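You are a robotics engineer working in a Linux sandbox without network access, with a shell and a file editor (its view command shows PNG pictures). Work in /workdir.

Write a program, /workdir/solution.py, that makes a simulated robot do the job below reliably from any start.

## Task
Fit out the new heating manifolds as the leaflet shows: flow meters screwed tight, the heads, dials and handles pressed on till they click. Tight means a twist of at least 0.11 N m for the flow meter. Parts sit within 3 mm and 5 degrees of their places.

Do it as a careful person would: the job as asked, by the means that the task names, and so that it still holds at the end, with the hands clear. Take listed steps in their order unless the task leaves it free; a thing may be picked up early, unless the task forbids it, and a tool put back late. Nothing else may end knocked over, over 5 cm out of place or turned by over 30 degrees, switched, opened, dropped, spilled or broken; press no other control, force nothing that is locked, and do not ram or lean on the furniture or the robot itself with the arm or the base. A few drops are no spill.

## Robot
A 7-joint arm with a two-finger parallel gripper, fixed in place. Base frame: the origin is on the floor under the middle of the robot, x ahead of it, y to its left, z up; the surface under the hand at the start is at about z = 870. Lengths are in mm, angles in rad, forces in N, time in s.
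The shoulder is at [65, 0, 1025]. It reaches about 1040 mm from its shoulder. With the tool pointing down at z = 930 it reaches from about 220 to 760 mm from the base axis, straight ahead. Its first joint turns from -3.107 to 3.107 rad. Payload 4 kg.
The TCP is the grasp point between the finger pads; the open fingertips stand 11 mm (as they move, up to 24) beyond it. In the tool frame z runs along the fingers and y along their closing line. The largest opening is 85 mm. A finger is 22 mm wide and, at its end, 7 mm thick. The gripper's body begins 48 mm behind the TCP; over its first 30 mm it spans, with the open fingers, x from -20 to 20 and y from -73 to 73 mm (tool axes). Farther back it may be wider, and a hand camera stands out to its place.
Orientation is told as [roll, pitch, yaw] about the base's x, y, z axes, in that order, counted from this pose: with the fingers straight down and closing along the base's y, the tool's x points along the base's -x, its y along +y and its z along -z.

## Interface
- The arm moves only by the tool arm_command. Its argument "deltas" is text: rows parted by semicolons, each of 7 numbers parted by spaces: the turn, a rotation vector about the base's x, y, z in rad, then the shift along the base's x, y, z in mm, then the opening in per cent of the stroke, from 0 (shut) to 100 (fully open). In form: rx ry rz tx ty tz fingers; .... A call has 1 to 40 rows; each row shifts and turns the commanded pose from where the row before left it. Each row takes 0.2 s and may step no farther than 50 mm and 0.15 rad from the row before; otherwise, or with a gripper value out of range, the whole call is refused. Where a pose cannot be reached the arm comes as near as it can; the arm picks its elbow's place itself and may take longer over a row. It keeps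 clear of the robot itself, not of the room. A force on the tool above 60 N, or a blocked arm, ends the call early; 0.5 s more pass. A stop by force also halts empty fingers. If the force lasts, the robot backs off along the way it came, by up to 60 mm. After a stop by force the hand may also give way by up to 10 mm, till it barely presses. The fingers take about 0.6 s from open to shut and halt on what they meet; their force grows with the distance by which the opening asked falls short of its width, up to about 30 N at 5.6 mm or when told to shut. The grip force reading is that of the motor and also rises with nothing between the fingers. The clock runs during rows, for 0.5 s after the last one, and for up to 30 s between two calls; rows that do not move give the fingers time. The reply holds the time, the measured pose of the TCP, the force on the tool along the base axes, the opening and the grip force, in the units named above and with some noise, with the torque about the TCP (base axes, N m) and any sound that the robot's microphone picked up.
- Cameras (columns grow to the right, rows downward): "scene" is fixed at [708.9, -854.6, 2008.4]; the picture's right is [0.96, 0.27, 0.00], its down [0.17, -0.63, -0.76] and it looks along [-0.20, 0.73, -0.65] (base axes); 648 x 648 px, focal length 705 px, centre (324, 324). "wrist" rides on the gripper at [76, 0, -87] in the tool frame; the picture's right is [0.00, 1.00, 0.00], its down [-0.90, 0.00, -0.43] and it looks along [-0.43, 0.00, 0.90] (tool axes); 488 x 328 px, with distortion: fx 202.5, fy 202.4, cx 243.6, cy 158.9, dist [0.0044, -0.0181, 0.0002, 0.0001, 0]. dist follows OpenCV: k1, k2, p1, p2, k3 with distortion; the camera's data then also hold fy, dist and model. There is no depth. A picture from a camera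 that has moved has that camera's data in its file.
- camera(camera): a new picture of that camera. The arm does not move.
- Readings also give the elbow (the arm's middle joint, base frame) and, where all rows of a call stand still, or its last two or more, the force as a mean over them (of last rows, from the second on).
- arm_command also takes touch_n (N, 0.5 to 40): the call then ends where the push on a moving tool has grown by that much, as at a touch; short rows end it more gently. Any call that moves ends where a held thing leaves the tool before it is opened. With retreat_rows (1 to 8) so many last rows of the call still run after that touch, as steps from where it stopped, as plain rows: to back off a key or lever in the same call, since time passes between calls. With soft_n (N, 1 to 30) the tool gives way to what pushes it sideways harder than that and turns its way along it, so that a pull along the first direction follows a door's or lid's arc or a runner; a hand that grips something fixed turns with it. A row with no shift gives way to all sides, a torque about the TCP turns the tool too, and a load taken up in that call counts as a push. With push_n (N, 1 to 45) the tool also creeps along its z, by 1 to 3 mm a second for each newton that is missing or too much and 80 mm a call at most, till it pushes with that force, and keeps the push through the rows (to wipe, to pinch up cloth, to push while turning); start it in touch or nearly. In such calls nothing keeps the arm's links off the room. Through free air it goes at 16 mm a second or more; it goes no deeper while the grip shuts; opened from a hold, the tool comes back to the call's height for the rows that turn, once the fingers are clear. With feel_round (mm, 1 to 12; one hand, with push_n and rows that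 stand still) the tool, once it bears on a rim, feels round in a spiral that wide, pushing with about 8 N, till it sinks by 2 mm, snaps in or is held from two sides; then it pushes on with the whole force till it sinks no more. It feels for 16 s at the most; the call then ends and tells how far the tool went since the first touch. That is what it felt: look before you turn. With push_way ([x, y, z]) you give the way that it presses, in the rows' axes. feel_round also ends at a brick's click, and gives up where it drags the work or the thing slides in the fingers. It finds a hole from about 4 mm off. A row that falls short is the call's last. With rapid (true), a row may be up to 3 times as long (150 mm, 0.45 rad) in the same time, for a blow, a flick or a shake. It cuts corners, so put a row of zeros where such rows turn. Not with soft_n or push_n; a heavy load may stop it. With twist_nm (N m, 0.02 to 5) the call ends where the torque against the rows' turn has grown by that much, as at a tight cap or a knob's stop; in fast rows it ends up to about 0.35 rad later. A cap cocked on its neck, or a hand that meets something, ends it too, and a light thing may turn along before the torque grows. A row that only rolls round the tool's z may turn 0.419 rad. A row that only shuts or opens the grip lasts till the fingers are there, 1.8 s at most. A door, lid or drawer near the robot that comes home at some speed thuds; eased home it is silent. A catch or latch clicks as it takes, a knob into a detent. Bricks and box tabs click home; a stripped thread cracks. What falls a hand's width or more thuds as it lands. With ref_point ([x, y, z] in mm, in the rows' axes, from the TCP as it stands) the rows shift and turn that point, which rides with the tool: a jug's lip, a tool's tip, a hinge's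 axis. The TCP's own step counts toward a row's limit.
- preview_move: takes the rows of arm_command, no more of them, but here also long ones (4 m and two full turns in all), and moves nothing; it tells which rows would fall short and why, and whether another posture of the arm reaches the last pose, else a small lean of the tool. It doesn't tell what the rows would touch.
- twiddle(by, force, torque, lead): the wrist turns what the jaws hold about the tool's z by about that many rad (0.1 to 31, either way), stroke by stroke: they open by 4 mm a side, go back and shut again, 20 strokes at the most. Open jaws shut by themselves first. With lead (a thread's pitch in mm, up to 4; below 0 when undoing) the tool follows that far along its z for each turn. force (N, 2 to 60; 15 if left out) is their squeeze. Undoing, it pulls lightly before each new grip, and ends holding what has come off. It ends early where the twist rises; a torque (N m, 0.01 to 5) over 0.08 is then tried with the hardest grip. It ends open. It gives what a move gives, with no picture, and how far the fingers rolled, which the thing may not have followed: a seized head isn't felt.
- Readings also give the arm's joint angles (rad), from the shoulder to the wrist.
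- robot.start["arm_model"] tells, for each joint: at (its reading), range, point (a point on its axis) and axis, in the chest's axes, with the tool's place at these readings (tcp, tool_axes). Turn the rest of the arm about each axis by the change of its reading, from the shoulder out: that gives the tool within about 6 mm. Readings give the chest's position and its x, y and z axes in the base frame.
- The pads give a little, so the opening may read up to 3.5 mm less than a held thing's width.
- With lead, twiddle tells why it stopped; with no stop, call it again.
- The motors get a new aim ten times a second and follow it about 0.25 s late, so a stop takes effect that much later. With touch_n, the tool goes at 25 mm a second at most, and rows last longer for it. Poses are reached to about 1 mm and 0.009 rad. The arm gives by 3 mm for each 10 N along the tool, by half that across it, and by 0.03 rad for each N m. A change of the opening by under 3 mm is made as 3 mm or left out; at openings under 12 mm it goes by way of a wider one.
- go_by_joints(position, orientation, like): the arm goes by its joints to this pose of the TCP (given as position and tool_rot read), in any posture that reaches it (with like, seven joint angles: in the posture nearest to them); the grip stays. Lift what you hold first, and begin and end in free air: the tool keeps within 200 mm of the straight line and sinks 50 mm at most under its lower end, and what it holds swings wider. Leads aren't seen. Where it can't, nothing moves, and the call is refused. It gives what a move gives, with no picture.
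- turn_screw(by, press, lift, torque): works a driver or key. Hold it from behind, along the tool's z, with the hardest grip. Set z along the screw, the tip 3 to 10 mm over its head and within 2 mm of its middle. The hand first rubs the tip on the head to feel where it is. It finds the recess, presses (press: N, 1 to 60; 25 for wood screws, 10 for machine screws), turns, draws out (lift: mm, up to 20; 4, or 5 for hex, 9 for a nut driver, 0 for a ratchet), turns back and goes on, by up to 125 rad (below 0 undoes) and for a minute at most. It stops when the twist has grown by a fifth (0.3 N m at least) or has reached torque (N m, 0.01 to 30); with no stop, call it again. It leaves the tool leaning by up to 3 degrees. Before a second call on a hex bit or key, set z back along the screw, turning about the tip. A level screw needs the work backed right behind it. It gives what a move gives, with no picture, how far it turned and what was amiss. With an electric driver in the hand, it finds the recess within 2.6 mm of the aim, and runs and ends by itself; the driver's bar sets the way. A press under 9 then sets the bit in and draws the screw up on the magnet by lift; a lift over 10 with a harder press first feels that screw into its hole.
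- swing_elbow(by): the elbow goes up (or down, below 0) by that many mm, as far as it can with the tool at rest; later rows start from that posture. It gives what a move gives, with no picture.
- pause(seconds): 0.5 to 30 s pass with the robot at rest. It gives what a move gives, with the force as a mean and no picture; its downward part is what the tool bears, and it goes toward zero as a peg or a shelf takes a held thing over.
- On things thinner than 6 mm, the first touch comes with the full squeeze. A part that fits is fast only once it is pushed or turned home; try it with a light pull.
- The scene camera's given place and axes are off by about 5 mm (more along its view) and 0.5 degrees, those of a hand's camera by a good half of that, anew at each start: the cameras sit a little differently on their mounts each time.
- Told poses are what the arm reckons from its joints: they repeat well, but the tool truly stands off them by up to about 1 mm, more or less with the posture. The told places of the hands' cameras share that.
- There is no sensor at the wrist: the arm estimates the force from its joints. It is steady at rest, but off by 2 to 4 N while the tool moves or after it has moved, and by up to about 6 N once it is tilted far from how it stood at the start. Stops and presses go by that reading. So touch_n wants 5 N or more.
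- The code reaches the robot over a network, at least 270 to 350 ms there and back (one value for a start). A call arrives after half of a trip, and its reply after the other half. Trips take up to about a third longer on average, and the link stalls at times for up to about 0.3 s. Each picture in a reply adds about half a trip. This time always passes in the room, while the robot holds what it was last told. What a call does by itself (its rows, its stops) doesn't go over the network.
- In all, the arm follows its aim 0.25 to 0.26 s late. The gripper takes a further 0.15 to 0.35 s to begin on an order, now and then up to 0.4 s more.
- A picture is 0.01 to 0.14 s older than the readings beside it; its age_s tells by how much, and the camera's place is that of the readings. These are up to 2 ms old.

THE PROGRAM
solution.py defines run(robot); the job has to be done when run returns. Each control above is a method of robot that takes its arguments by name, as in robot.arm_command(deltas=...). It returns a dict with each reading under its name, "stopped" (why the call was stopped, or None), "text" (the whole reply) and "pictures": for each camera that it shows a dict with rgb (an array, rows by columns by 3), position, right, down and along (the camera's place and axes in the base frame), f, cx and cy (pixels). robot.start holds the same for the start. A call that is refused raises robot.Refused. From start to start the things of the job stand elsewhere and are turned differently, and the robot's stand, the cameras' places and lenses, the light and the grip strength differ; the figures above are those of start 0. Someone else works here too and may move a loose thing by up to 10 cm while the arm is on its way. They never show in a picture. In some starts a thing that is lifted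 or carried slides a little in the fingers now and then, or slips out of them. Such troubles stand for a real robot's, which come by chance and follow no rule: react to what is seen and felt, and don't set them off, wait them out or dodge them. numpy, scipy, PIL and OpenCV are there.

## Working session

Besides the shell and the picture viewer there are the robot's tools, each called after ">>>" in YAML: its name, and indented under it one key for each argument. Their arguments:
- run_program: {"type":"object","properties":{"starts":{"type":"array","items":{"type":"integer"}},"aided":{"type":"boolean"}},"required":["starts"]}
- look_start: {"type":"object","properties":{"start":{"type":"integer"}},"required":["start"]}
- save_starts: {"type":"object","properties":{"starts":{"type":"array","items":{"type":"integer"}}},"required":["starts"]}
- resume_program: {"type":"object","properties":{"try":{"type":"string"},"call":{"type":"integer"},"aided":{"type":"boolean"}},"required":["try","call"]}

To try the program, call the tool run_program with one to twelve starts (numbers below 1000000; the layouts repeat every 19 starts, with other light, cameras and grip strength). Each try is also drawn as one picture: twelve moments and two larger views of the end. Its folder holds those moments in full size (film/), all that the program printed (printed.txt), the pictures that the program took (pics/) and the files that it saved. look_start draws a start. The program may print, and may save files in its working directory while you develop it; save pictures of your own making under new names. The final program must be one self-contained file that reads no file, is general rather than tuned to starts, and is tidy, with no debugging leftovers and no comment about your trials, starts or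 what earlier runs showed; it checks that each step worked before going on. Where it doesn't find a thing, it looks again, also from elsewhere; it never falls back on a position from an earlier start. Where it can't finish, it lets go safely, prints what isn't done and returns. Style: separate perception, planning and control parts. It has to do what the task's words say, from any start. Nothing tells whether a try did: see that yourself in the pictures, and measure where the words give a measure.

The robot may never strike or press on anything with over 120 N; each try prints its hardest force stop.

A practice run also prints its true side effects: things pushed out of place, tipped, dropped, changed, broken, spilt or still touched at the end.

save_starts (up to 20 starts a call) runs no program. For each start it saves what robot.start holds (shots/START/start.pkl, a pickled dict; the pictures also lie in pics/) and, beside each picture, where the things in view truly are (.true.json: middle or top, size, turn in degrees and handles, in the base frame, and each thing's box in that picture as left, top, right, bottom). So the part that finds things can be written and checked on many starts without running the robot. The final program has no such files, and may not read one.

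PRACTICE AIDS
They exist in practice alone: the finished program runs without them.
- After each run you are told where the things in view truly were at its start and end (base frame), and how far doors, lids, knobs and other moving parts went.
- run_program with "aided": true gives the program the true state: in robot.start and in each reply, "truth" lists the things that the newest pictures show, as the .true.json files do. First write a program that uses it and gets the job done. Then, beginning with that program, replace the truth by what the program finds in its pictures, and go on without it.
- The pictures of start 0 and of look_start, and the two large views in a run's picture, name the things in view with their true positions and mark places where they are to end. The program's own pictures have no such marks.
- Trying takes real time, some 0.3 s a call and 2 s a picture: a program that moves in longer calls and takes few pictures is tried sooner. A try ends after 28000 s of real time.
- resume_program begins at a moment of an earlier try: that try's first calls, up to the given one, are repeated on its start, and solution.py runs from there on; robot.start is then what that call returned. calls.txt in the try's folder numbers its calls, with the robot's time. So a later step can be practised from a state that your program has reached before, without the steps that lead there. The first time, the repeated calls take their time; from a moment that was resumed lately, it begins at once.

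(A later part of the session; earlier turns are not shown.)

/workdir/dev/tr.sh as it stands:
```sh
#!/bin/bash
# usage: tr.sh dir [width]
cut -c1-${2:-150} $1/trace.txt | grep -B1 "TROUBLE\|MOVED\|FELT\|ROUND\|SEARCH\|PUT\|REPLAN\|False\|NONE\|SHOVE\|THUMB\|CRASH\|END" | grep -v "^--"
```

```bash
cd /workdir/dev; cat src/e_parts.py; cat src/j_arm.py
```

```text
# =============================================================================
# Perception: the parts
# =============================================================================

LOOKALIKES = {'red': ('red', 'any'), 'white': ('white', 'steel', 'any'),
              'blue': ('blue', 'any'), 'brass': ('brass', 'any')}


class Evidence:
    """What a picture says for or against each paint, apart from what known things explain."""

    def __init__(self, view, known):
        self.view = view
        self.votes = (2 * np.moveaxis(view.paints, -1, 0) - 1).astype(np.float16)
        white = PAINTS.index('white')
        self.votes[white] = np.maximum(self.votes[white], LOOKS['shade'](*view.tints()) - 1)
        self.depth = np.where(view.open_sight > 0, np.float32(np.inf), np.float32(0))
        self.explain(known, 'any')

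    def explain(self, solids, elsewhere=''):
        depth, number = self.view.render(solids)
        self.depth = np.minimum(self.depth, depth)
        colours = [solid.colour for solid in solids] + [elsewhere]
        for votes, paint in zip(self.votes, PAINTS):
            alike = np.uint8([colour in LOOKALIKES[paint] for colour in colours])[number]
            alike = cv2.dilate(alike, np.ones((3, 3), np.uint8)) > 0
            votes[alike] = np.minimum(votes[alike], 0)

    def cells(self, pixels):
        columns, rows = np.moveaxis(np.rint(pixels).astype(int), -1, 0)
        return np.clip(rows, 0, self.depth.shape[0] - 1), np.clip(columns, 0, self.depth.shape[1] - 1)

    def depth_at(self, pixels):
        return self.depth[self.cells(pixels)]

    def sample(self, points, paints):
        """The votes at these points, and whether the points are in sight."""
        rows, columns = self.cells(self.view.project(points))
        in_sight = self.depth[rows, columns] > norm(points - self.view.eye) - 2
        return self.votes[paints, rows, columns].astype(float), in_sight

    def worth(self, point):
        """How much this picture counts for what lies round a point."""
        pixel = self.view.project(point)
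        inside = np.all((pixel > -10) & (pixel < np.add(self.view.lens.size[::-1], 10)))
        return inside * min(self.view.scale(point), 1.2) ** 2 * unit(self.view.eye - point)[2]


def weigh(kind, poses, evidence):
    """For each pose: the area that the pictures bear out, the area in sight and the whole area.

    `evidence` holds pairs of a weight and a picture's evidence. What a part hides of
    itself is allowed for only where a single pose is weighed.
    """
    points, normals, paints = kind.patches
    places = apply(poses, points)
    sums = 0
    for weight, picture in evidence:
        toward = unit(apply(inverse(poses), picture.view.eye) - kind.pivot)
        areas = weight * np.maximum(toward @ normals.T, 0)
        if len(poses) == 1:
            areas *= ~hidden(kind.solids, apply(inverse(poses[0]), picture.view.eye), points)
        votes, in_sight = picture.sample(places, paints)
        sums = sums + np.stack([areas * in_sight * votes, areas * in_sight, areas]).sum(-1)
    return sums


def best_pictures(evidence, point, count=4):
    """The pictures that show a place best, with weights that add up to one."""
    around = point + np.vstack([heading(circle(6)) * 14, Z * 8])
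    worths = np.array([picture.worth(point) * picture.sample(around, 0)[1].mean()
                       for picture in evidence])
    order = [i for i in np.argsort(-worths)[:count] if worths[i] > max(0.05, 0.15 * worths.max())]
    return [(worths[i] / worths[order].sum(), evidence[i]) for i in order]


def buried(kind, poses, solids):
    """For each pose, the share of the part that would be inside these solids."""
    return np.mean(clearance(solids, apply(poses, kind.skin[::5]), 1.0) < -2.5, -1)


def guess_poses(kinds, seed, pictures, site):
    """The likeliest kinds and rough poses of a part near a seed."""
    random = np.random.default_rng(0)
    fixtures = [solid for solid in site.fixtures() if solid.distance(seed) < 50]

    def rank(kind, tilt, states):
        poses = site.rest(kind, seed + states * (1, 1, 0), states[:, 2], np.radians(tilt))
        gain, seen, _ = weigh(kind, poses, pictures)
        gain -= 0.05 * seen * (tilt != kind.tilts[0]) + 800 * buried(kind, poses, fixtures)
        order = np.argsort(-gain)
        return gain[order[0]], kind, poses[order[0]], tilt, states[order]

    guesses = []
    for kind in kinds:
        size = max(solid.half[0] for solid in kind.solids)
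        for tilt in kind.tilts:
            plain = kind.round and tilt % 180 == 0
            rings = ((0.3, 6), (0.6, 12), (0.9, 12)) if plain else ((0.55, 6),)
            offsets = np.vstack([np.zeros(3)] + [heading(circle(n)) * r * size for r, n in rings])
            guesses.append(rank(kind, tilt, np.vstack([offsets + Z * yaw
                                                       for yaw in circle(1 if plain else 12)])))
    for spread in (1.0, 0.8, 0.6, 0.4, 0.25):
        best = max(guess[0] for guess in guesses)
        guesses = [guess for guess in guesses if guess[0] >= best - spread * (0.6 * abs(best) + 100)]
        for i, (_, kind, _, tilt, states) in enumerate(guesses):
            elite = states[:int(6 * spread) + 1]
            noise = random.normal(size=(36, 3)) * spread * (4.5, 4.5, 0.2)
            guesses[i] = rank(kind, tilt, np.vstack([elite, elite[np.arange(36) % len(elite)] + noise]))
    guesses = [guess[:3] for guess in guesses]
    guesses += [(weigh(kind, T[None], pictures)[0, 0], kind, T) for kind in kinds
                for T in site.stands(kind) if norm((T[:3, 3] - seed)[:2]) < 30]
    guesses.sort(key=lambda guess: -guess[0])
    return [(kind, T) for gain, kind, T in guesses[:3] if gain > max(0.55 * guesses[0][0], 10)]


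def seeds(evidence, site):
    """Places on the bench with paint that nothing known explains, as (paints, point)."""
    cell = 4.0
    grid = bench_grid(site.bench, cell)
    grid[..., 2] = site.floor(grid) + 20
    total, count = 0, 0.05
    for picture in evidence:
        votes, in_sight = picture.sample(grid, np.arange(len(PAINTS))[:, None, None])
        weight = in_sight * picture.view.scale(grid) ** 2 * unit(picture.view.eye - grid)[..., 2] ** 4
        total, count = total + weight * np.maximum(votes, 0), count + weight
    shares = ndimage.gaussian_filter(total / count, (0, 6 / cell, 6 / cell))
    nearby = ndimage.maximum_filter(shares, (1, 9, 9)) > 0.12
    shares[PAINTS.index('brass')] *= 0.45
    share = shares.max(0)
    peaks = np.argwhere((share == ndimage.maximum_filter(share, 5)) & (share > 0.1))
    for row, column in sorted(peaks, key=lambda cell: -share[tuple(cell)]):
        yield set(itertools.compress(PAINTS, nearby[:, row, column])), grid[row, column]


def trace_edges(kind, T, picture, reach):
    """Searches a picture for the edges of a part within `reach` pixels of where they should be.

    Returns points in the part's frame, the normals in the picture, where along them
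    the edges are, how clear each is (0 to 1), and which way along them is outward.
    """
    view, solids = picture.view, moved(kind.solids, T)
    spacing = max(1.5, 2.0 / view.scale(T[:3, 3]))
    points, tangents, insets = map(np.vstack, zip(*[solid.edges(view.eye, spacing) for solid in solids]))
    pixels = view.project(points)
    normals = unit(view.project(points + 0.1 * tangents) - pixels)[:, ::-1] * (1, -1)
    distances = norm(points - view.eye)
    keep = cast(solids, view.eye, unit(points - view.eye))[0] > distances - 0.3
    for side in (-2, 2):
        keep &= picture.depth_at(pixels + side * normals) > distances - 4
    paints = np.array([PAINTS.index(s.colour) if s.colour in PAINTS else -1 for s in solids] + [-1])
    before, after = (paints[cast(solids, view.eye, view.rays(pixels + side * normals))[1]]
                     for side in (-0.5, 0.5))
    keep &= before != after
    points, normals, before, after = (a[keep] for a in (points + insets, normals, before, after))
    pixels = view.project(points)

    steps = np.arange(-reach - 2, reach + 2.1, 0.5)
    lines = pixels[:, None] + steps[:, None] * normals[:, None]
    rgb, shares = view.read(view.smooth, lines), view.read(view.paints, lines)
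    shares = np.concatenate([shares, np.zeros_like(shares[..., :1])], -1)
    each = np.arange(len(points))
    fall = shares[each, :, before] - shares[each, :, after]
    fall = (fall[:, :-6] + fall[:, 1:-5] - fall[:, 5:-1] - fall[:, 6:]) / 2
    change = norm(rgb[:, 4:-2] - rgb[:, 2:-4]) / (norm(rgb[:, 3:-3]) + 30)
    steps = steps[3:-3]
    response = change * np.clip(fall + 0.1, 0, 0.7) * np.exp(-0.7 * (steps / reach) ** 2)
    best = response[:, 1:-1].argmax(1) + 1
    found = steps[best] + 0.5 * peak(*(change[each, best + i] for i in (-1, 0, 1)))
    return (apply(inverse(T), points), normals, np.sum(pixels * normals, 1) + found,
            ramp(response[each, best], 0.005, 0.04), 1.0 * (after < 0) - (before < 0))


def fit_outline(kind, T, pictures, leeway, axes=np.eye(3), reaches=(4, 3, 2, 1.5)):
    """Fits a part's pose to its edges. Returns the pose and the share of edges that agree.

    `leeway` is how far the pose may be off, along and about the given axes. A seventh
    unknown is by how many pixels blur and glare make the part look swollen.
    """
    stiffness = block_diag(axes, axes, 1).T / np.r_[leeway, 0.25][:, None]
    prior = stiffness.T @ stiffness
    probes = np.vstack([np.zeros(6), np.diag([0.1] * 3 + [0.003] * 3)])
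    step, agreed = np.zeros(7), 0.0
    for reach in reaches:
        poses = nudged(T, step[:6] + probes, kind.pivot)
        traces = []
        for picture in pictures:
            points, normals, places, *rest = trace_edges(kind, poses[0], picture, reach)
            traces.append((places - np.sum(picture.view.project(apply(poses, points)) * normals, -1), *rest))
        misses, clearness, outward = map(np.hstack, zip(*traces))
        if len(clearness) < 12:
            return T, 0.0
        slopes = np.vstack([(misses[0] - misses[1:]) / np.diag(probes[1:])[:, None], outward]).T
        miss, change = misses[0] - step[6] * outward, np.zeros(7)
        for _ in range(5):
            left = miss - slopes @ change
            weighted = slopes.T * 0.5 * clearness / (1 + (left / (0.35 * reach)) ** 2)
            change = np.linalg.solve(weighted @ slopes + prior, weighted @ miss - prior @ step)
        step += change
        agreed = np.mean(clearness * (np.abs(left) < 1))
    return nudged(T, step[:6], kind.pivot), agreed


def fit_resting(kind, T, evidence, site):
    """Refines the pose of a part that rests on something. Also tells how many edges agree."""
    pictures = [picture for _, picture in best_pictures(evidence, apply(T, kind.pivot))]
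    if not pictures:
        return T, 0.0
    rise, lean = (2.5, 0.07) if len(pictures) > 1 else (1.0, 0.03)
    T, agreed = fit_outline(kind, T, pictures, (8, 8, rise, lean, lean, 0.3))
    middle = apply(T, kind.pivot)
    tilt = min(np.radians(kind.tilts), key=lambda tilt: abs(tilt - angle_between(T[:3, 2], Z)))
    level = np.cross(Z, T[:3, 2])
    yaw = np.arctan2(level[1], level[0]) if kind.round and norm(level) > 0.3 else yaw_of(T)
    props = [solid for solid in site.fixtures() if solid.distance(middle) < 45]
    propped = clearance(props, apply(T, kind.hull) + 4 * Z, 10.0).min() < 3.5
    for plain in [*site.stands(kind), site.rest(kind, middle, yaw, tilt)]:
        if norm(apply(plain, kind.pivot) - middle) < 7 and angle_between(plain[:3, 2], T[:3, 2]) < 0.22:
            plain, plainly = fit_outline(kind, plain, pictures, (8, 8, 0.15, 0.002, 0.002, 0.3),
                                         reaches=(3, 2, 1.5))
            if plainly > (0.9 if propped else 0.8) * agreed:
                return plain, plainly
    return T, agreed


def appraise(part, evidence):
    """The area that the pictures bear out, its share of what is in sight, and the share in sight."""
    pictures = best_pictures(evidence, part.middle)
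    if not pictures:
        return 0.0, 0.0, 0.0
    gain, seen, whole = weigh(part.kind, part.pose[None], pictures)[:, 0]
    return gain, gain / (seen + 0.05 * whole), seen / whole


def convincing(merit, share):
    """Whether edges and paint together show that a part is there."""
    return merit > 0.36 and share > min(0.05, 0.55 - merit)


def has_room(part, site, taken):
    """Whether a part can be where it seems to be, beside what is known and the solids just found."""
    others = site.part_solids() + taken
    if site.standing(part):
        return clearance(taken + [solid for other in site.loose for solid in other.solids], part.middle) > 1
    return (buried(part.kind, part.pose, site.fixtures()) < 0.08
            and buried(part.kind, part.pose, others) < 0.2 and clearance(others, part.middle) > 1)


def spot_parts(evidence, site, hints=()):
    """Parts that show in the pictures and are not known yet. Hints are parts seen there before."""
    found = []
    perched = [Part(seat.kind, seat.perch) for seat in site.seats
               if seat.vacant and seat.kind in site.missing()]
    hints = [*hints, *[part for part in perched if appraise(part, evidence)[1] > -0.1]]
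    for paints, seed in [*seeds(evidence, site), *[(set(hint.kind.signs), hint.middle) for hint in hints]]:
        pictures = best_pictures(evidence, seed)
        taken = [solid for part in found for solid in part.solids]
        kinds = [kind for kind in site.wanted() if paints & set(kind.signs)]
        if not pictures or not kinds or clearance(taken, seed) < 6:
            continue
        guesses = guess_poses(kinds, seed, pictures, site)
        guesses += [(hint.kind, hint.pose) for hint in hints
                    if hint.kind in kinds and clearance(hint.solids, seed) < 10]
        options = []
        for kind, T in guesses:
            part = Part(kind, *fit_resting(kind, T, evidence, site))
            gain, share, in_sight = appraise(part, evidence)
            if convincing(part.merit, share) and in_sight > 0.3 and has_room(part, site, taken):
                options.append(((gain + 20) * part.merit ** 2, part))
        if options:
            found.append(max(options, key=lambda option: option[0])[1])
            for picture in evidence:
                picture.explain(found[-1].solids)
    return found


def review(views, site, subject=None):
    """Brings the loose parts of the site, and above all the subject, in line with new pictures."""
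    loose = site.loose
    evidence = [Evidence(view, site.scenery(loose)) for view in views]
    doubted = []
    for part in loose:
        others = site.part_solids([part])
        clear = [picture for picture in evidence if picture.worth(part.middle) > 0.1
                 and hidden(others, picture.view.eye, apply(part.pose, part.kind.hull)).mean() < 0.3]
        if clear:
            _, share, in_sight = appraise(part, clear)
            close = part is subject or max(picture.worth(part.middle) for picture in clear) > 1
            if in_sight > 0.6 and (close or share < -0.2):
                doubted.append(part)
    site.parts = [part for part in site.parts if part not in doubted]
    for picture in evidence:
        picture.explain([solid for part in site.loose for solid in part.solids])
    found = spot_parts(evidence, site, doubted)
    for old in sorted(doubted, key=lambda old: old is not subject):
        alike = [part for part in found if part.kind is old.kind and norm(part.middle - old.middle) < 110]
        if alike:
            new = min(alike, key=lambda part: norm(part.middle - old.middle))
            found.remove(new)
            old.pose, old.merit = new.pose, new.merit
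            site.parts.append(old)
    site.parts += found


def track(part, views, site):
    """A part's pose refined in new pictures: None if it is not there, unchanged if it is hidden."""
    kind, evidence = part.kind, [Evidence(view, site.scenery([part])) for view in views]
    if appraise(part, evidence[-1:])[2] < 0.3:
        return part.pose
    for chosen in (evidence[-1:], evidence):
        seen = Part(kind, *fit_resting(kind, part.pose, chosen, site))
        if not convincing(seen.merit + 0.06, appraise(seen, chosen)[1]) or norm(seen.middle - part.middle) > 6:
            return None
    swing = np.cross(part.pose[:3, 2], seen.pose[:3, 2]) if kind.round else turn_between(part.pose, seen.pose)
    return nudged(part.pose, np.r_[seen.middle - part.middle, swing], kind.pivot)


def fit_in_hand(kind, T, view, site):
    """The pose of a held part, and its merit. The given one stands unless the part has plainly moved."""
    picture, axes = Evidence(view, site.scenery()), view.tool[:3, :3]
    unmoved = fit_outline(kind, T, [picture], (1, 0.4, 0.8, 0.01, 0.03, 0.01), axes, (3, 2, 1.5))[1]
    slides = np.arange(-10, 11, 2.0)
    steps = np.array([np.r_[axes @ (x, 0, z), axes[:, 1] * angle] for x in slides for z in slides
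                      for angle in np.arange(-0.75, 0.76, 0.15)])
    poses = nudged(T, steps, kind.pivot)
    gains, _, wholes = weigh(kind, poses, [(1.0, picture)])
    guess = poses[np.argmax(gains / wholes - norm(steps * (1, 1, 1, 20, 20, 20)) / 150)]
    fits = [fit_outline(kind, start, [picture], (2, 0.5, 4, 0.02, 0.1, 0.02), axes, (5, 3, 2, 1.5))
            for start in (T, guess)]
    seen, merit = max(fits, key=lambda fit: fit[1])
    pixels = norm(view.project(apply(seen, kind.hull)) - view.project(apply(T, kind.hull))).mean()
    return (seen, merit) if merit > max(unmoved + 0.15, 0.45) and pixels > 3 else (T, unmoved)


def seated(seat, views, site):
    """Whether a part is home on its seat, as far as the pictures tell."""
    kind, others = seat.kind, [other.part for other in (seat, seat.base) if other]
    evidence = [Evidence(view, site.scenery(others)) for view in views]
    pictures = [picture for _, picture in best_pictures(evidence, apply(seat.pose, kind.pivot) + Z * 12)]
    if not pictures or appraise(seat.part, evidence)[2] < 0.5:
        return True
    fits = [fit_outline(kind, T, pictures, (0.4, 0.4, 3, 0.01, 0.01, 0.03), reaches=(3, 2, 1.5))
            for T in (seat.pose, seat.perch)]
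    T, merit = max(fits, key=lambda fit: fit[1])
    return merit > 0.4 and (T - seat.pose)[2, 3] < 4


# =============================================================================
# Control: the arm
# =============================================================================

class Trouble(Exception):
    """A step did not work out; the job may go on in another way."""


class Refusal(Trouble):
    """The robot did not take an order."""


class Slip(Trouble):
    """The held part has left the fingers."""


class Miss(Trouble):
    """The held part did not go on its seat."""


FINGERS_DOWN = np.diag([-1.0, 1.0, -1.0])


class Arm:
    """The robot's controls, with its latest readings."""

    def __init__(self, robot):
        self.robot = robot
        self.reading = robot.start
        self.asked = STROKE
        self.correction = np.eye(4)
        self.holding = False
        self.sounds = ''

    @property
    def tool(self):
        axes = Rotation.from_euler('xyz', self.reading['tool_rot']).as_matrix() @ FINGERS_DOWN
        return pose(self.reading['position'], axes)

    @property
    def joints(self):
        return np.array(self.reading['joint angles'], float)

    @property
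    def opening(self):
        return float(np.clip(self.reading['grip_width'], 0, STROKE))

    @property
    def force(self):
        return np.array(self.reading['ft_force'], float)

    @property
    def clicked(self):
        """Whether a catch has been heard to take, and not to let go again."""
        return max(self.sounds.rfind('snap'), self.sounds.rfind('click')) > self.sounds.rfind('pop')

    @property
    def stopped(self):
        return self.reading['stopped'] or ''

    def send(self, control, **arguments):
        try:
            self.reading = getattr(self.robot, control)(**arguments)
        except self.robot.Refused as refusal:
            raise Refusal(f'{control} was refused: {refusal}') from refusal
        self.sounds += str(self.reading.get('heard') or '')
        if self.holding and ('left the tool' in self.stopped or self.opening < 3):
            self.holding = False
            raise Slip('the part slipped out of the fingers')

    def rows(self, steps, **options):
        """Runs rows of (turn, shift) with the opening last asked."""
        text = ';'.join(' '.join(f'{value:.5f}' for value in (*step, self.asked / STROKE * 100))
                        for step in steps)
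        self.send('arm_command', deltas=text, **options)

    def glide(self, *goals, step=30.0, **options):
        """Takes the tool in straight lines through these poses, by at most `step` for each row."""
        changes = [np.r_[turn_between(a, b), (b - a)[:3, 3]] for a, b in zip((self.tool, *goals), goals)]
        counts = np.array([max(norm(change[:3]) / 0.1, norm(change[3:]) / step, 1) for change in changes])
        counts = np.ceil(counts * min(1, (40 - len(goals)) / counts.sum())).astype(int)
        self.rows([change / count for change, count in zip(changes, counts) for _ in range(count)],
                  **options)

    def shift(self, offset, **options):
        self.glide(shifted(self.tool, offset), **options)

    def hold(self, count, **options):
        self.rows([np.zeros(6)] * count, **options)

    def set_opening(self, opening):
        self.asked = float(np.clip(opening, 0, STROKE))
        self.hold(2)

    def swing(self, tool, joints):
        """Takes the arm by its joints to a posture, in which the tool has this pose."""
        angles = Rotation.from_matrix(tool[:3, :3] @ FINGERS_DOWN).as_euler('xyz')
        self.send('go_by_joints', position=tool[:3, 3].tolist(), orientation=angles.tolist(),
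                  like=joints.tolist())

    def look(self):
        picture = self.robot.camera(camera='wrist')['pictures']['wrist']
        return View(picture, self.tool, self.opening, self.correction)

    def look_from_afar(self):
        return View(self.robot.camera(camera='scene')['pictures']['scene'])


class Pilot:
    """Takes the arm through free air."""

    def __init__(self, arm, router):
        self.arm, self.router, self.kinematics = arm, router, router.kinematics
        self.cargo = None

    @property
    def points(self):
        """What rides with the tool."""
        return hand_points(round(self.arm.asked), True)[0] if self.cargo is None else self.cargo

    def rise(self):
        goal = self.router.aloft(self.arm.tool, self.points)
        if norm((goal - self.arm.tool)[:3, 3]) > 1:
            self.arm.glide(goal)

    def travel(self, posture):
        """Takes the arm to a posture. Where the robot refuses a way, it tries another in shorter strides."""
        for stride in (1.1, 0.6, 0.35):
            self.rise()
            route = self.router.route(self.arm.joints, posture, self.points)
            with suppress(Refusal):
                for goal in route:
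                    self.swing(goal, stride)
                if route:
                    return
        self.kinematics.bar(posture)
        raise Trouble('no way through the air')

    def swing(self, goal, stride):
        start = self.arm.joints
        count = int(np.abs(goal - start).max() / stride) + 1
        for joints in np.linspace(start, goal, count + 1)[1:]:
            self.arm.swing(self.kinematics.forward(joints)[0], joints)
            if self.arm.stopped:
                raise Trouble(f'the arm was stopped: {self.arm.stopped}')

    def approach(self, posture, path, opening=None):
        """Goes to the head of a path, and along it to the pose close by its end."""
        if opening is not None:
            self.arm.set_opening(opening)
        self.travel(posture)
        self.arm.glide(path[0], path[1])
        if self.arm.stopped or norm((self.arm.tool - path[1])[:3, 3]) > 6:
            raise Trouble('the hand did not get there')

    def view(self, target, distance, side=Z, upward=None, blockers=()):
        """Takes a picture of a point, or returns None if there is no place to take it from."""
        self.rise()
        postures = self.router.outlooks(target, distance, self.arm.joints, self.points, side, upward, blockers)
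        for posture in itertools.islice(postures, 0, 20, 4):
            try:
                self.travel(posture)
                return self.arm.look()
            except Trouble:
                continue
        return None
```

```bash
cd /workdir; dev/tr.sh runs/019_start0 170 | tail -90; cat dev/rec.py
```

```text
83 202s   reach TRUE[-1.1,1.7,0.1] t90 short 7.5
86 208s   TROUBLE in advance Trouble the flow meter could not be lifted at [31, 118, 77] ['take']
126 292s   reach TRUE[-2.0,1.5,0.0] t0 short 0.5
135 312s   inhand MOVED [-1.5  0.5 -3.3] [ 1. -2.  0.] m0.69 TRUE[-0.8,-0.5,0.0] t0
159 362s   lowered 13.5 
160 365s   FELT : it sank and bears again, or is h 
185 415s   lowered 13.3 
186 418s   FELT : it sank and bears again, or is h 
1771 3775s   seat 15 True TRUE[-0.6,1.0,-1.0] t0
1773 3782s END cpu 159 ['flow meter']
import pickle, time, traceback, os
class Rec:
    """Logs every call to log.pkl (a stream of pickles)."""
    def __init__(s, robot):
        s.r = robot; s.start = robot.start; s.Refused = robot.Refused; s.f = open('log.pkl', 'wb'); s.n = 0; s.t = 0; s.truth = []
        s.put(('start', {}, robot.start))
    def put(s, item): pickle.dump(item, s.f); s.f.flush()
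    def __getattr__(s, name):
        def f(**kw):
            s.n += 1
            try: r = getattr(s.r, name)(**kw)
            except s.Refused as e:
                s.put((name, kw, 'refused ' + str(e))); raise
            s.t = r.get('time', s.t)
            if name == 'camera': s.truth = r.get('truth') or []
            s.put((name, kw, {k: v for k, v in r.items() if k not in ('pictures', 'truth') or name == 'camera'})); return r
        return f
def site_state(site):
    return dict(M=site.manifold, bench=site.bench, block=site.block, clutter=[(c.pose, c.half) for c in site.clutter], bare=site.bare, knobs=[(c.pose, c.half) for c in site.knobs],
                parts=[(p.kind.name, p.pose, p.merit, p.fitted) for p in site.parts], seats=[site.parts.index(s.part) if s.part in site.parts else None for s in site.seats])
def instrument(job, robot):
    out = open('trace.txt', 'w')
    def say(*a): print(robot.n, '%.0fs' % robot.t, *a, file=out, flush=True)
    def inM(p): return apply(inverse(job.site.manifold), p).round().astype(int).tolist()
    def nm(k): return k.name.replace('valve ', '').replace('flow ', '')
    def where(p): return '%s%s t%.0f m%.2f' % (nm(p.kind), str(inM(p.middle)).replace(' ', ''), np.degrees(p.tilt), p.merit)
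    def terr(kind, T, R=np.eye(3)):
        z = kind.hull[:, 2]; c = apply(T, Z * (z.min() + z.max()) / 2); w = kind.name.split()[-1]
        ts = [t for t in robot.truth if 'centre' in t and (w in t['name'] or (w == 'dial' and 'thermo' in t['name']))]
        if not ts: return ''
        t = min(ts, key=lambda t: norm(c - t['centre']))
        return 'TRUE%s t%s' % (str(((t['centre'] - c) @ R).round(1).tolist()).replace(' ', ''), t.get('tilt'))
    def wrap_(obj, name, before=None, after=None, loud=False):
        f = getattr(obj, name)
        def g(*a, **k):
            if before: before(*a, **k)
            t = time.process_time()
            try: r = f(*a, **k)
            except Trouble as e:
                if loud: say('  TROUBLE in', name, type(e).__name__, e, 'at', inM(job.arm.tool[:3, 3]) if job.site.manifold is not None else '', [f.name for f in traceback.extract_tb(e.__traceback__) if f.name != "g"][1:3])
                raise
            if after: after(r, time.process_time() - t, *a, **k)
            return r
        setattr(obj, name, g)
    def snap(tag, **k): robot.put(('site', dict(tag=tag, **k), dict(site_state(job.site), correction=job.arm.correction)))
    def picked(k, t, part, seat, *a):
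        if any(f.name == 'shove' for f in traceback.extract_stack()): return
        snap('pick', part=job.site.parts.index(part), seat=seat and job.site.seats.index(seat))
        say('plan', where(part), terr(part.kind, part.pose), 'NONE' if k is None else 'c%.1f w%.0f/%d sl%.0f lean%.0f -> %s%.0f %s' % (k.cost, k.grip.width, k.opening, np.degrees(k.grip.slant), np.degrees(angle_between(k.path[2][:3, 2], -Z)), k.landing.manner, np.degrees(angle_between(k.landing.pose[:3, 2], Z)), inM(k.landing.pose[:3, 3])[:2]), '%.1fs' % t)
    wrap_(job.planner, 'pick', after=picked)
    wrap_(job.lookout, 'set_up', after=lambda r, t: (snap('setup'), say('setup %.0fs' % t, (inverse(job.site.manifold) @ job.site.bench)[:2, 3].round(1), 'clutter', [inM(c.pose[:3, 3])[:2] for c in job.site.clutter], len(job.site.bare), 'missing', [k.name for k in job.site.missing()], len(job.site.parts), '; '.join(where(p) for p in job.site.parts if p.merit < 0.55))), loud=True)
    wrap_(job.lookout, 'search', before=lambda *a: snap('search'), after=lambda r, t, k: say('SEARCH', k.name, '; '.join(where(p) for p in job.site.loose if p.kind is k)))
    wrap_(job.lookout, 'look_round', before=lambda *a: snap('round'), after=lambda r, t, p, k: say('  ROUND', k.name, 'LOST' if k in job.site.missing() else '', '; '.join(where(p) for p in job.site.loose if p.kind is k)))
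    wrap_(job.lookout, 'inspect', before=lambda p: snap('inspect', part=job.site.parts.index(p)))
    wrap_(job.hand, 'reach_for', after=lambda r, t, p, *a: say('  reach', terr(p.kind, p.pose, job.arm.tool[:3, :3]), 'short %.1f' % norm((r[0] - job.arm.tool)[:3, 3])))
    wrap_(job.hand, 'lower', after=lambda r, t, *a: say('  lowered %.1f' % r, job.arm.sounds))
    wrap_(job.hand, 'feel_in', after=lambda r, t, *a: say('  FELT', job.arm.stopped[16:50], job.arm.sounds))
    for name in ('press_on', 'screw_in'):
        wrap_(job.hand, name, after=lambda r, t, tool, *a, name=name: say('  ' + name, r, '%.1f' % job.hand.short_of(tool), job.arm.sounds, job.arm.reading.get('fingers rolled', '')))
    wrap_(job.hand, 'press_home', before=lambda p: say('  THUMB'), after=lambda *a: say('  thumbed', job.arm.sounds), loud=True)
    wrap_(job.planner, 'shove', after=lambda r, t, p, l: say('  SHOVE', r and (r.shift @ job.site.manifold[:3, :3]).round(), '%.1fs' % t))
    wrap_(job.hand, 'put_aside', before=lambda: say('  PUT ASIDE'), loud=True)
    wrap_(job.hand, 'replan', after=lambda r, t, *a: say('  REPLAN', r.manner, inM(r.pose[:3, 3])))
    wrap_(job, 'advance', loud=True)
    fih, sc = fit_in_hand, seated
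    def fit_in_hand_(kind, T, view, *a):
        S, m = fih(kind, T, view, *a); R = view.tool[:3, :3]
        robot.put(('inhand', dict(kind=kind.name), dict(T=T, S=S, correction=job.arm.correction)))
        say('  inhand', 'same' if S is T else 'MOVED %s %s' % ((apply(S - T, kind.pivot) @ R).round(1), np.degrees(turn_between(T, S) @ R).round(0)), 'm%.2f' % m, terr(kind, T, R)); return S, m
    def seat_check_(seat, views, site):
        snap('seat', seat=site.seats.index(seat), views=len(views)); r = sc(seat, views, site)
        say('  seat', site.seats.index(seat), r, terr(seat.kind, seat.pose)); return r
    globals().update(fit_in_hand=fit_in_hand_, seated=seat_check_)
    return say
_run, _Job = run, Job
def run(robot):
    robot = Rec(robot); job = _Job(robot); say = instrument(job, robot)
    globals()['Job'] = lambda robot: job
    try: _run(robot)
    except Exception:
        say('CRASH', traceback.format_exc()); raise
    say('END cpu %.0f' % time.process_time(), job.undone())
```

```bash
cd /workdir; cut -c1-170 runs/019_start0/trace.txt | sed -n 1,40p; echo ...; cut -c1-170 runs/019_start0/trace.txt | grep -n "flow meter\|meter\[" | head -40
```

```text
46 107s setup 10s [-131.4  -99.5] clutter [[-98, 576]] 633 missing [] 16 head[149,-447,19] t90 m0.42
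48 118s plan meter[1,13,27] t99 m0.79 TRUE[-2.0,1.1,-1.4] t99 c13.3 w67/83 sl90 lean13 -> flat98 [-45, -403] 2.1s
57 140s   reach TRUE[0.1,1.9,1.2] t99 short 0.6
65 158s   inhand same m0.75 TRUE[-0.4,-0.9,1.6] t99
67 164s   lowered 0.9 
73 176s plan meter[40,125,14] t90 m0.96 TRUE[-1.7,0.2,-2.2] t90 c13.6 w66/82 sl90 lean10 -> flat98 [195, -76] 1.5s
83 202s   reach TRUE[-1.1,1.7,0.1] t90 short 7.5
86 208s   TROUBLE in advance Trouble the flow meter could not be lifted at [31, 118, 77] ['take']
93 223s plan meter[45,125,14] t99 m0.78 TRUE[-0.8,1.3,-0.5] t99 c15.7 w67/76 sl90 lean9 -> flat98 [195, -43] 0.7s
101 239s   reach TRUE[1.2,-0.7,2.2] t99 short 0.5
108 252s   inhand same m0.86 TRUE[0.7,0.1,2.5] t96
110 258s   lowered 2.1 
116 269s plan insert[162,108,19] t0 m0.87 TRUE[-2.6,1.0,-0.0] t0 c1.1 w22/38 sl0 lean0 -> fit0 [42, -83] 0.7s
126 292s   reach TRUE[-2.0,1.5,0.0] t0 short 0.5
135 312s   inhand MOVED [-1.5  0.5 -3.3] [ 1. -2.  0.] m0.69 TRUE[-0.8,-0.5,0.0] t0
137 318s   lowered 2.4 
140 322s   seat 0 True TRUE[-0.6,1.5,-1.5] t0
142 325s plan insert[-40,391,19] t0 m0.95 TRUE[-2.6,-0.2,0.0] t0 c1.7 w22/38 sl0 lean0 -> fit0 [42, -133] 0.6s
150 342s   reach TRUE[2.1,-2.0,0.0] t0 short 1.0
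157 357s   inhand same m0.57 TRUE[1.4,0.1,0.0] t1
159 362s   lowered 13.5 
160 365s   FELT : it sank and bears again, or is h 
163 369s   seat 1 True TRUE[-0.9,0.9,-1.5] t0
166 374s plan insert[-30,124,19] t0 m0.59 TRUE[-1.4,1.3,-0.0] t0 c3.2 w22/38 sl0 lean0 -> fit0 [42, -183] 1.2s
174 392s   reach TRUE[2.7,-0.1,0.0] t0 short 0.9
183 410s   inhand same m0.50 TRUE[0.8,0.6,0.3] t0
185 415s   lowered 13.3 
186 418s   FELT : it sank and bears again, or is h 
189 422s   seat 2 True TRUE[-1.2,1.3,-1.5] t0
191 426s plan insert[-44,361,11] t79 m0.79 TRUE[-1.6,0.4,-0.5] t79 c8.6 w22/38 sl60 lean19 -> hole0 [63, 227] 0.5s
199 447s   reach TRUE[1.4,-0.8,-0.0] t79 short 1.1
207 463s   inhand same m0.90 TRUE[1.2,0.0,0.2] t1
209 468s   lowered -4.2 
215 476s plan insert[64,227,31] t0 m0.77 TRUE[-1.6,0.4,-4.4] t0 c1.6 w22/38 sl0 lean0 -> fit0 [42, -233] 0.4s
223 495s   reach TRUE[-0.9,-1.8,4.4] t0 short 1.0
229 506s   inhand same m0.50 TRUE[-1.5,0.4,4.0] t0
231 511s   lowered 3.0 
234 515s   seat 3 True TRUE[-0.5,1.7,-1.5] t0
237 520s plan head[163,-326,19] t90 m0.94 TRUE[-1.0,1.4,-0.1] t90 c5.9 w40/56 sl45 lean45 -> flat0 [-61, -540] 1.6s
246 544s   reach TRUE[-0.3,-1.3,0.1] t90 short 1.1
...
2:48 118s plan meter[1,13,27] t99 m0.79 TRUE[-2.0,1.1,-1.4] t99 c13.3 w67/83 sl90 lean13 -> flat98 [-45, -403] 2.1s
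6:73 176s plan meter[40,125,14] t90 m0.96 TRUE[-1.7,0.2,-2.2] t90 c13.6 w66/82 sl90 lean10 -> flat98 [195, -76] 1.5s
8:86 208s   TROUBLE in advance Trouble the flow meter could not be lifted at [31, 118, 77] ['take']
9:93 223s plan meter[45,125,14] t99 m0.78 TRUE[-0.8,1.3,-0.5] t99 c15.7 w67/76 sl90 lean9 -> flat98 [195, -43] 0.7s
87:489 1042s plan meter[134,166,14] t98 m0.95 TRUE[-1.2,1.1,-0.4] t99 c8.9 w17/33 sl60 lean38 -> hole0 [63, 227] 0.8s
91:511 1086s plan meter[63,226,37] t0 m0.83 TRUE[-1.1,0.8,-0.9] t0 c0.4 w27/43 sl0 lean0 -> fit0 [-42, -58] 0.4s
97:537 1224s plan meter[143,47,14] t98 m0.84 TRUE[-0.9,1.3,-0.4] t99 c9.0 w27/43 sl105 lean7 -> flat98 [95, -403] 0.4s
101:558 1261s plan meter[75,-419,14] t98 m0.92 TRUE[-0.7,2.5,-0.4] t99 c8.0 w27/43 sl60 lean38 -> hole0 [63, 227] 0.7s
105:581 1309s plan meter[63,226,37] t0 m0.89 TRUE[-1.1,1.4,-0.9] t0 c0.4 w27/43 sl0 lean0 -> fit0 [-42, -108] 0.4s
111:611 1457s plan meter[-65,-418,14] t98 m0.84 TRUE[-0.7,1.9,-0.5] t99 c8.0 w27/43 sl60 lean38 -> hole0 [63, 227] 0.8s
115:636 1510s plan meter[63,227,37] t0 m0.90 TRUE[-1.6,1.0,-0.9] t0 c0.4 w27/43 sl0 lean0 -> fit0 [-42, -158] 0.4s
121:664 1648s plan meter[179,-60,14] t98 m0.90 TRUE[-1.3,1.3,-0.4] t98 c9.0 w27/43 sl90 lean8 -> flat98 [22, -436] 0.8s
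125:692 1707s plan meter[38,-422,14] t98 m0.86 TRUE[-0.9,1.6,-0.4] t98 c8.7 w27/43 sl105 lean7 -> flat98 [22, -436] 0.9s
129:715 1752s plan meter[39,-419,14] t98 m0.88 TRUE[0.1,0.2,-0.5] t98 c8.7 w27/43 sl105 lean7 -> flat98 [22, -436] 0.9s
133:738 1795s plan meter[39,-421,14] t98 m0.87 TRUE[-0.6,2.0,-0.4] t98 c8.7 w27/43 sl105 lean7 -> flat98 [22, -436] 0.9s
137:761 1836s plan meter[39,-420,14] t98 m0.81 TRUE[-1.1,1.3,-0.5] t98 c8.7 w27/43 sl105 lean7 -> flat98 [22, -436] 0.8s
141:787 1886s plan meter[40,-419,14] t98 m0.86 TRUE[-0.4,0.3,-0.5] t98 c8.7 w27/43 sl105 lean7 -> flat98 [22, -436] 0.8s
145:814 1938s plan meter[39,-421,14] t98 m0.76 TRUE[-1.5,0.9,-0.5] t98 c8.7 w27/43 sl105 lean7 -> flat98 [22, -436] 0.8s
149:838 1988s plan meter[39,-421,14] t98 m0.81 TRUE[-0.3,1.6,-0.4] t98 c8.7 w27/43 sl105 lean7 -> flat98 [22, -436] 0.9s
153:862 2031s plan meter[40,-420,14] t98 m0.81 TRUE[-0.6,1.6,-0.5] t98 c8.7 w27/43 sl105 lean7 -> flat98 [22, -436] 0.8s
157:887 2081s plan meter[40,-420,14] t98 m0.77 TRUE[0.2,0.6,-0.5] t98 c8.7 w27/43 sl105 lean7 -> flat98 [22, -436] 0.9s
161:912 2129s plan meter[39,-422,14] t98 m0.78 TRUE[-0.7,1.4,-0.5] t98 c8.7 w27/43 sl105 lean7 -> flat98 [22, -436] 0.9s
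165:935 2168s plan meter[40,-420,14] t98 m0.82 TRUE[-0.8,1.7,-0.5] t98 c8.7 w27/43 sl105 lean7 -> flat98 [22, -436] 0.8s
169:959 2208s plan meter[40,-420,14] t98 m0.81 TRUE[-0.4,1.4,-0.4] t98 c8.7 w27/43 sl105 lean7 -> flat98 [22, -436] 0.8s
173:983 2247s plan meter[39,-420,14] t98 m0.80 TRUE[-0.8,1.2,-0.5] t98 c8.7 w27/43 sl105 lean7 -> flat98 [22, -436] 0.7s
177:1008 2296s plan meter[39,-420,14] t99 m0.84 TRUE[-0.6,-0.2,-0.4] t98 c8.7 w27/43 sl105 lean6 -> flat98 [22, -436] 0.9s
181:1032 2342s plan meter[39,-421,14] t98 m0.75 TRUE[-1.4,1.0,-0.5] t98 c8.7 w27/43 sl105 lean7 -> flat98 [22, -436] 0.9s
185:1055 2382s plan meter[40,-420,14] t98 m0.83 TRUE[-0.5,1.8,-0.5] t98 c8.7 w27/43 sl105 lean7 -> flat98 [22, -436] 0.9s
189:1081 2436s plan meter[40,-420,14] t98 m0.71 TRUE[-1.0,1.7,-0.5] t98 c8.7 w27/43 sl105 lean7 -> flat98 [22, -436] 0.9s
244:1309 2900s plan meter[40,-420,14] t98 m0.74 TRUE[-1.1,1.4,-0.5] t98 c8.7 w27/43 sl105 lean7 -> flat98 [22, -436] 0.8s
248:1332 2939s plan meter[39,-420,14] t98 m0.78 TRUE[-0.4,1.0,-0.5] t98 c8.7 w27/43 sl105 lean7 -> flat98 [22, -436] 0.8s
252:1356 2979s plan meter[40,-420,14] t98 m0.82 TRUE[-1.3,1.0,-0.5] t98 c8.7 w27/43 sl105 lean7 -> flat98 [22, -436] 0.7s
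256:1384 3034s plan meter[40,-420,14] t98 m0.80 TRUE[-0.5,0.9,-0.5] t98 c8.7 w27/43 sl105 lean7 -> flat98 [22, -436] 0.8s
260:1409 3082s plan meter[40,-420,14] t98 m0.82 TRUE[-0.2,0.4,-0.5] t98 c8.7 w27/43 sl105 lean7 -> flat98 [22, -436] 0.8s
264:1433 3124s plan meter[39,-421,14] t98 m0.87 TRUE[-0.3,0.8,-0.4] t98 c8.7 w27/43 sl105 lean7 -> flat98 [22, -436] 0.8s
268:1460 3177s plan meter[39,-422,14] t98 m0.80 TRUE[-0.6,1.2,-0.5] t98 c8.7 w27/43 sl105 lean7 -> flat98 [22, -436] 0.8s
272:1488 3232s plan meter[40,-420,14] t98 m0.75 TRUE[-1.2,1.3,-0.5] t98 c8.7 w27/43 sl105 lean7 -> flat98 [22, -436] 0.8s
276:1511 3271s plan meter[40,-422,14] t98 m0.82 TRUE[-1.2,1.7,-0.5] t98 c8.7 w27/43 sl105 lean7 -> flat98 [22, -436] 0.8s
280:1535 3318s plan meter[39,-420,14] t99 m0.89 TRUE[-0.3,0.8,-0.5] t98 c8.7 w27/43 sl105 lean6 -> flat98 [22, -436] 0.8s
284:1559 3363s plan meter[39,-421,14] t98 m0.73 TRUE[-1.3,1.4,-0.4] t98 c8.7 w27/43 sl105 lean7 -> flat98 [22, -436] 0.8s
```

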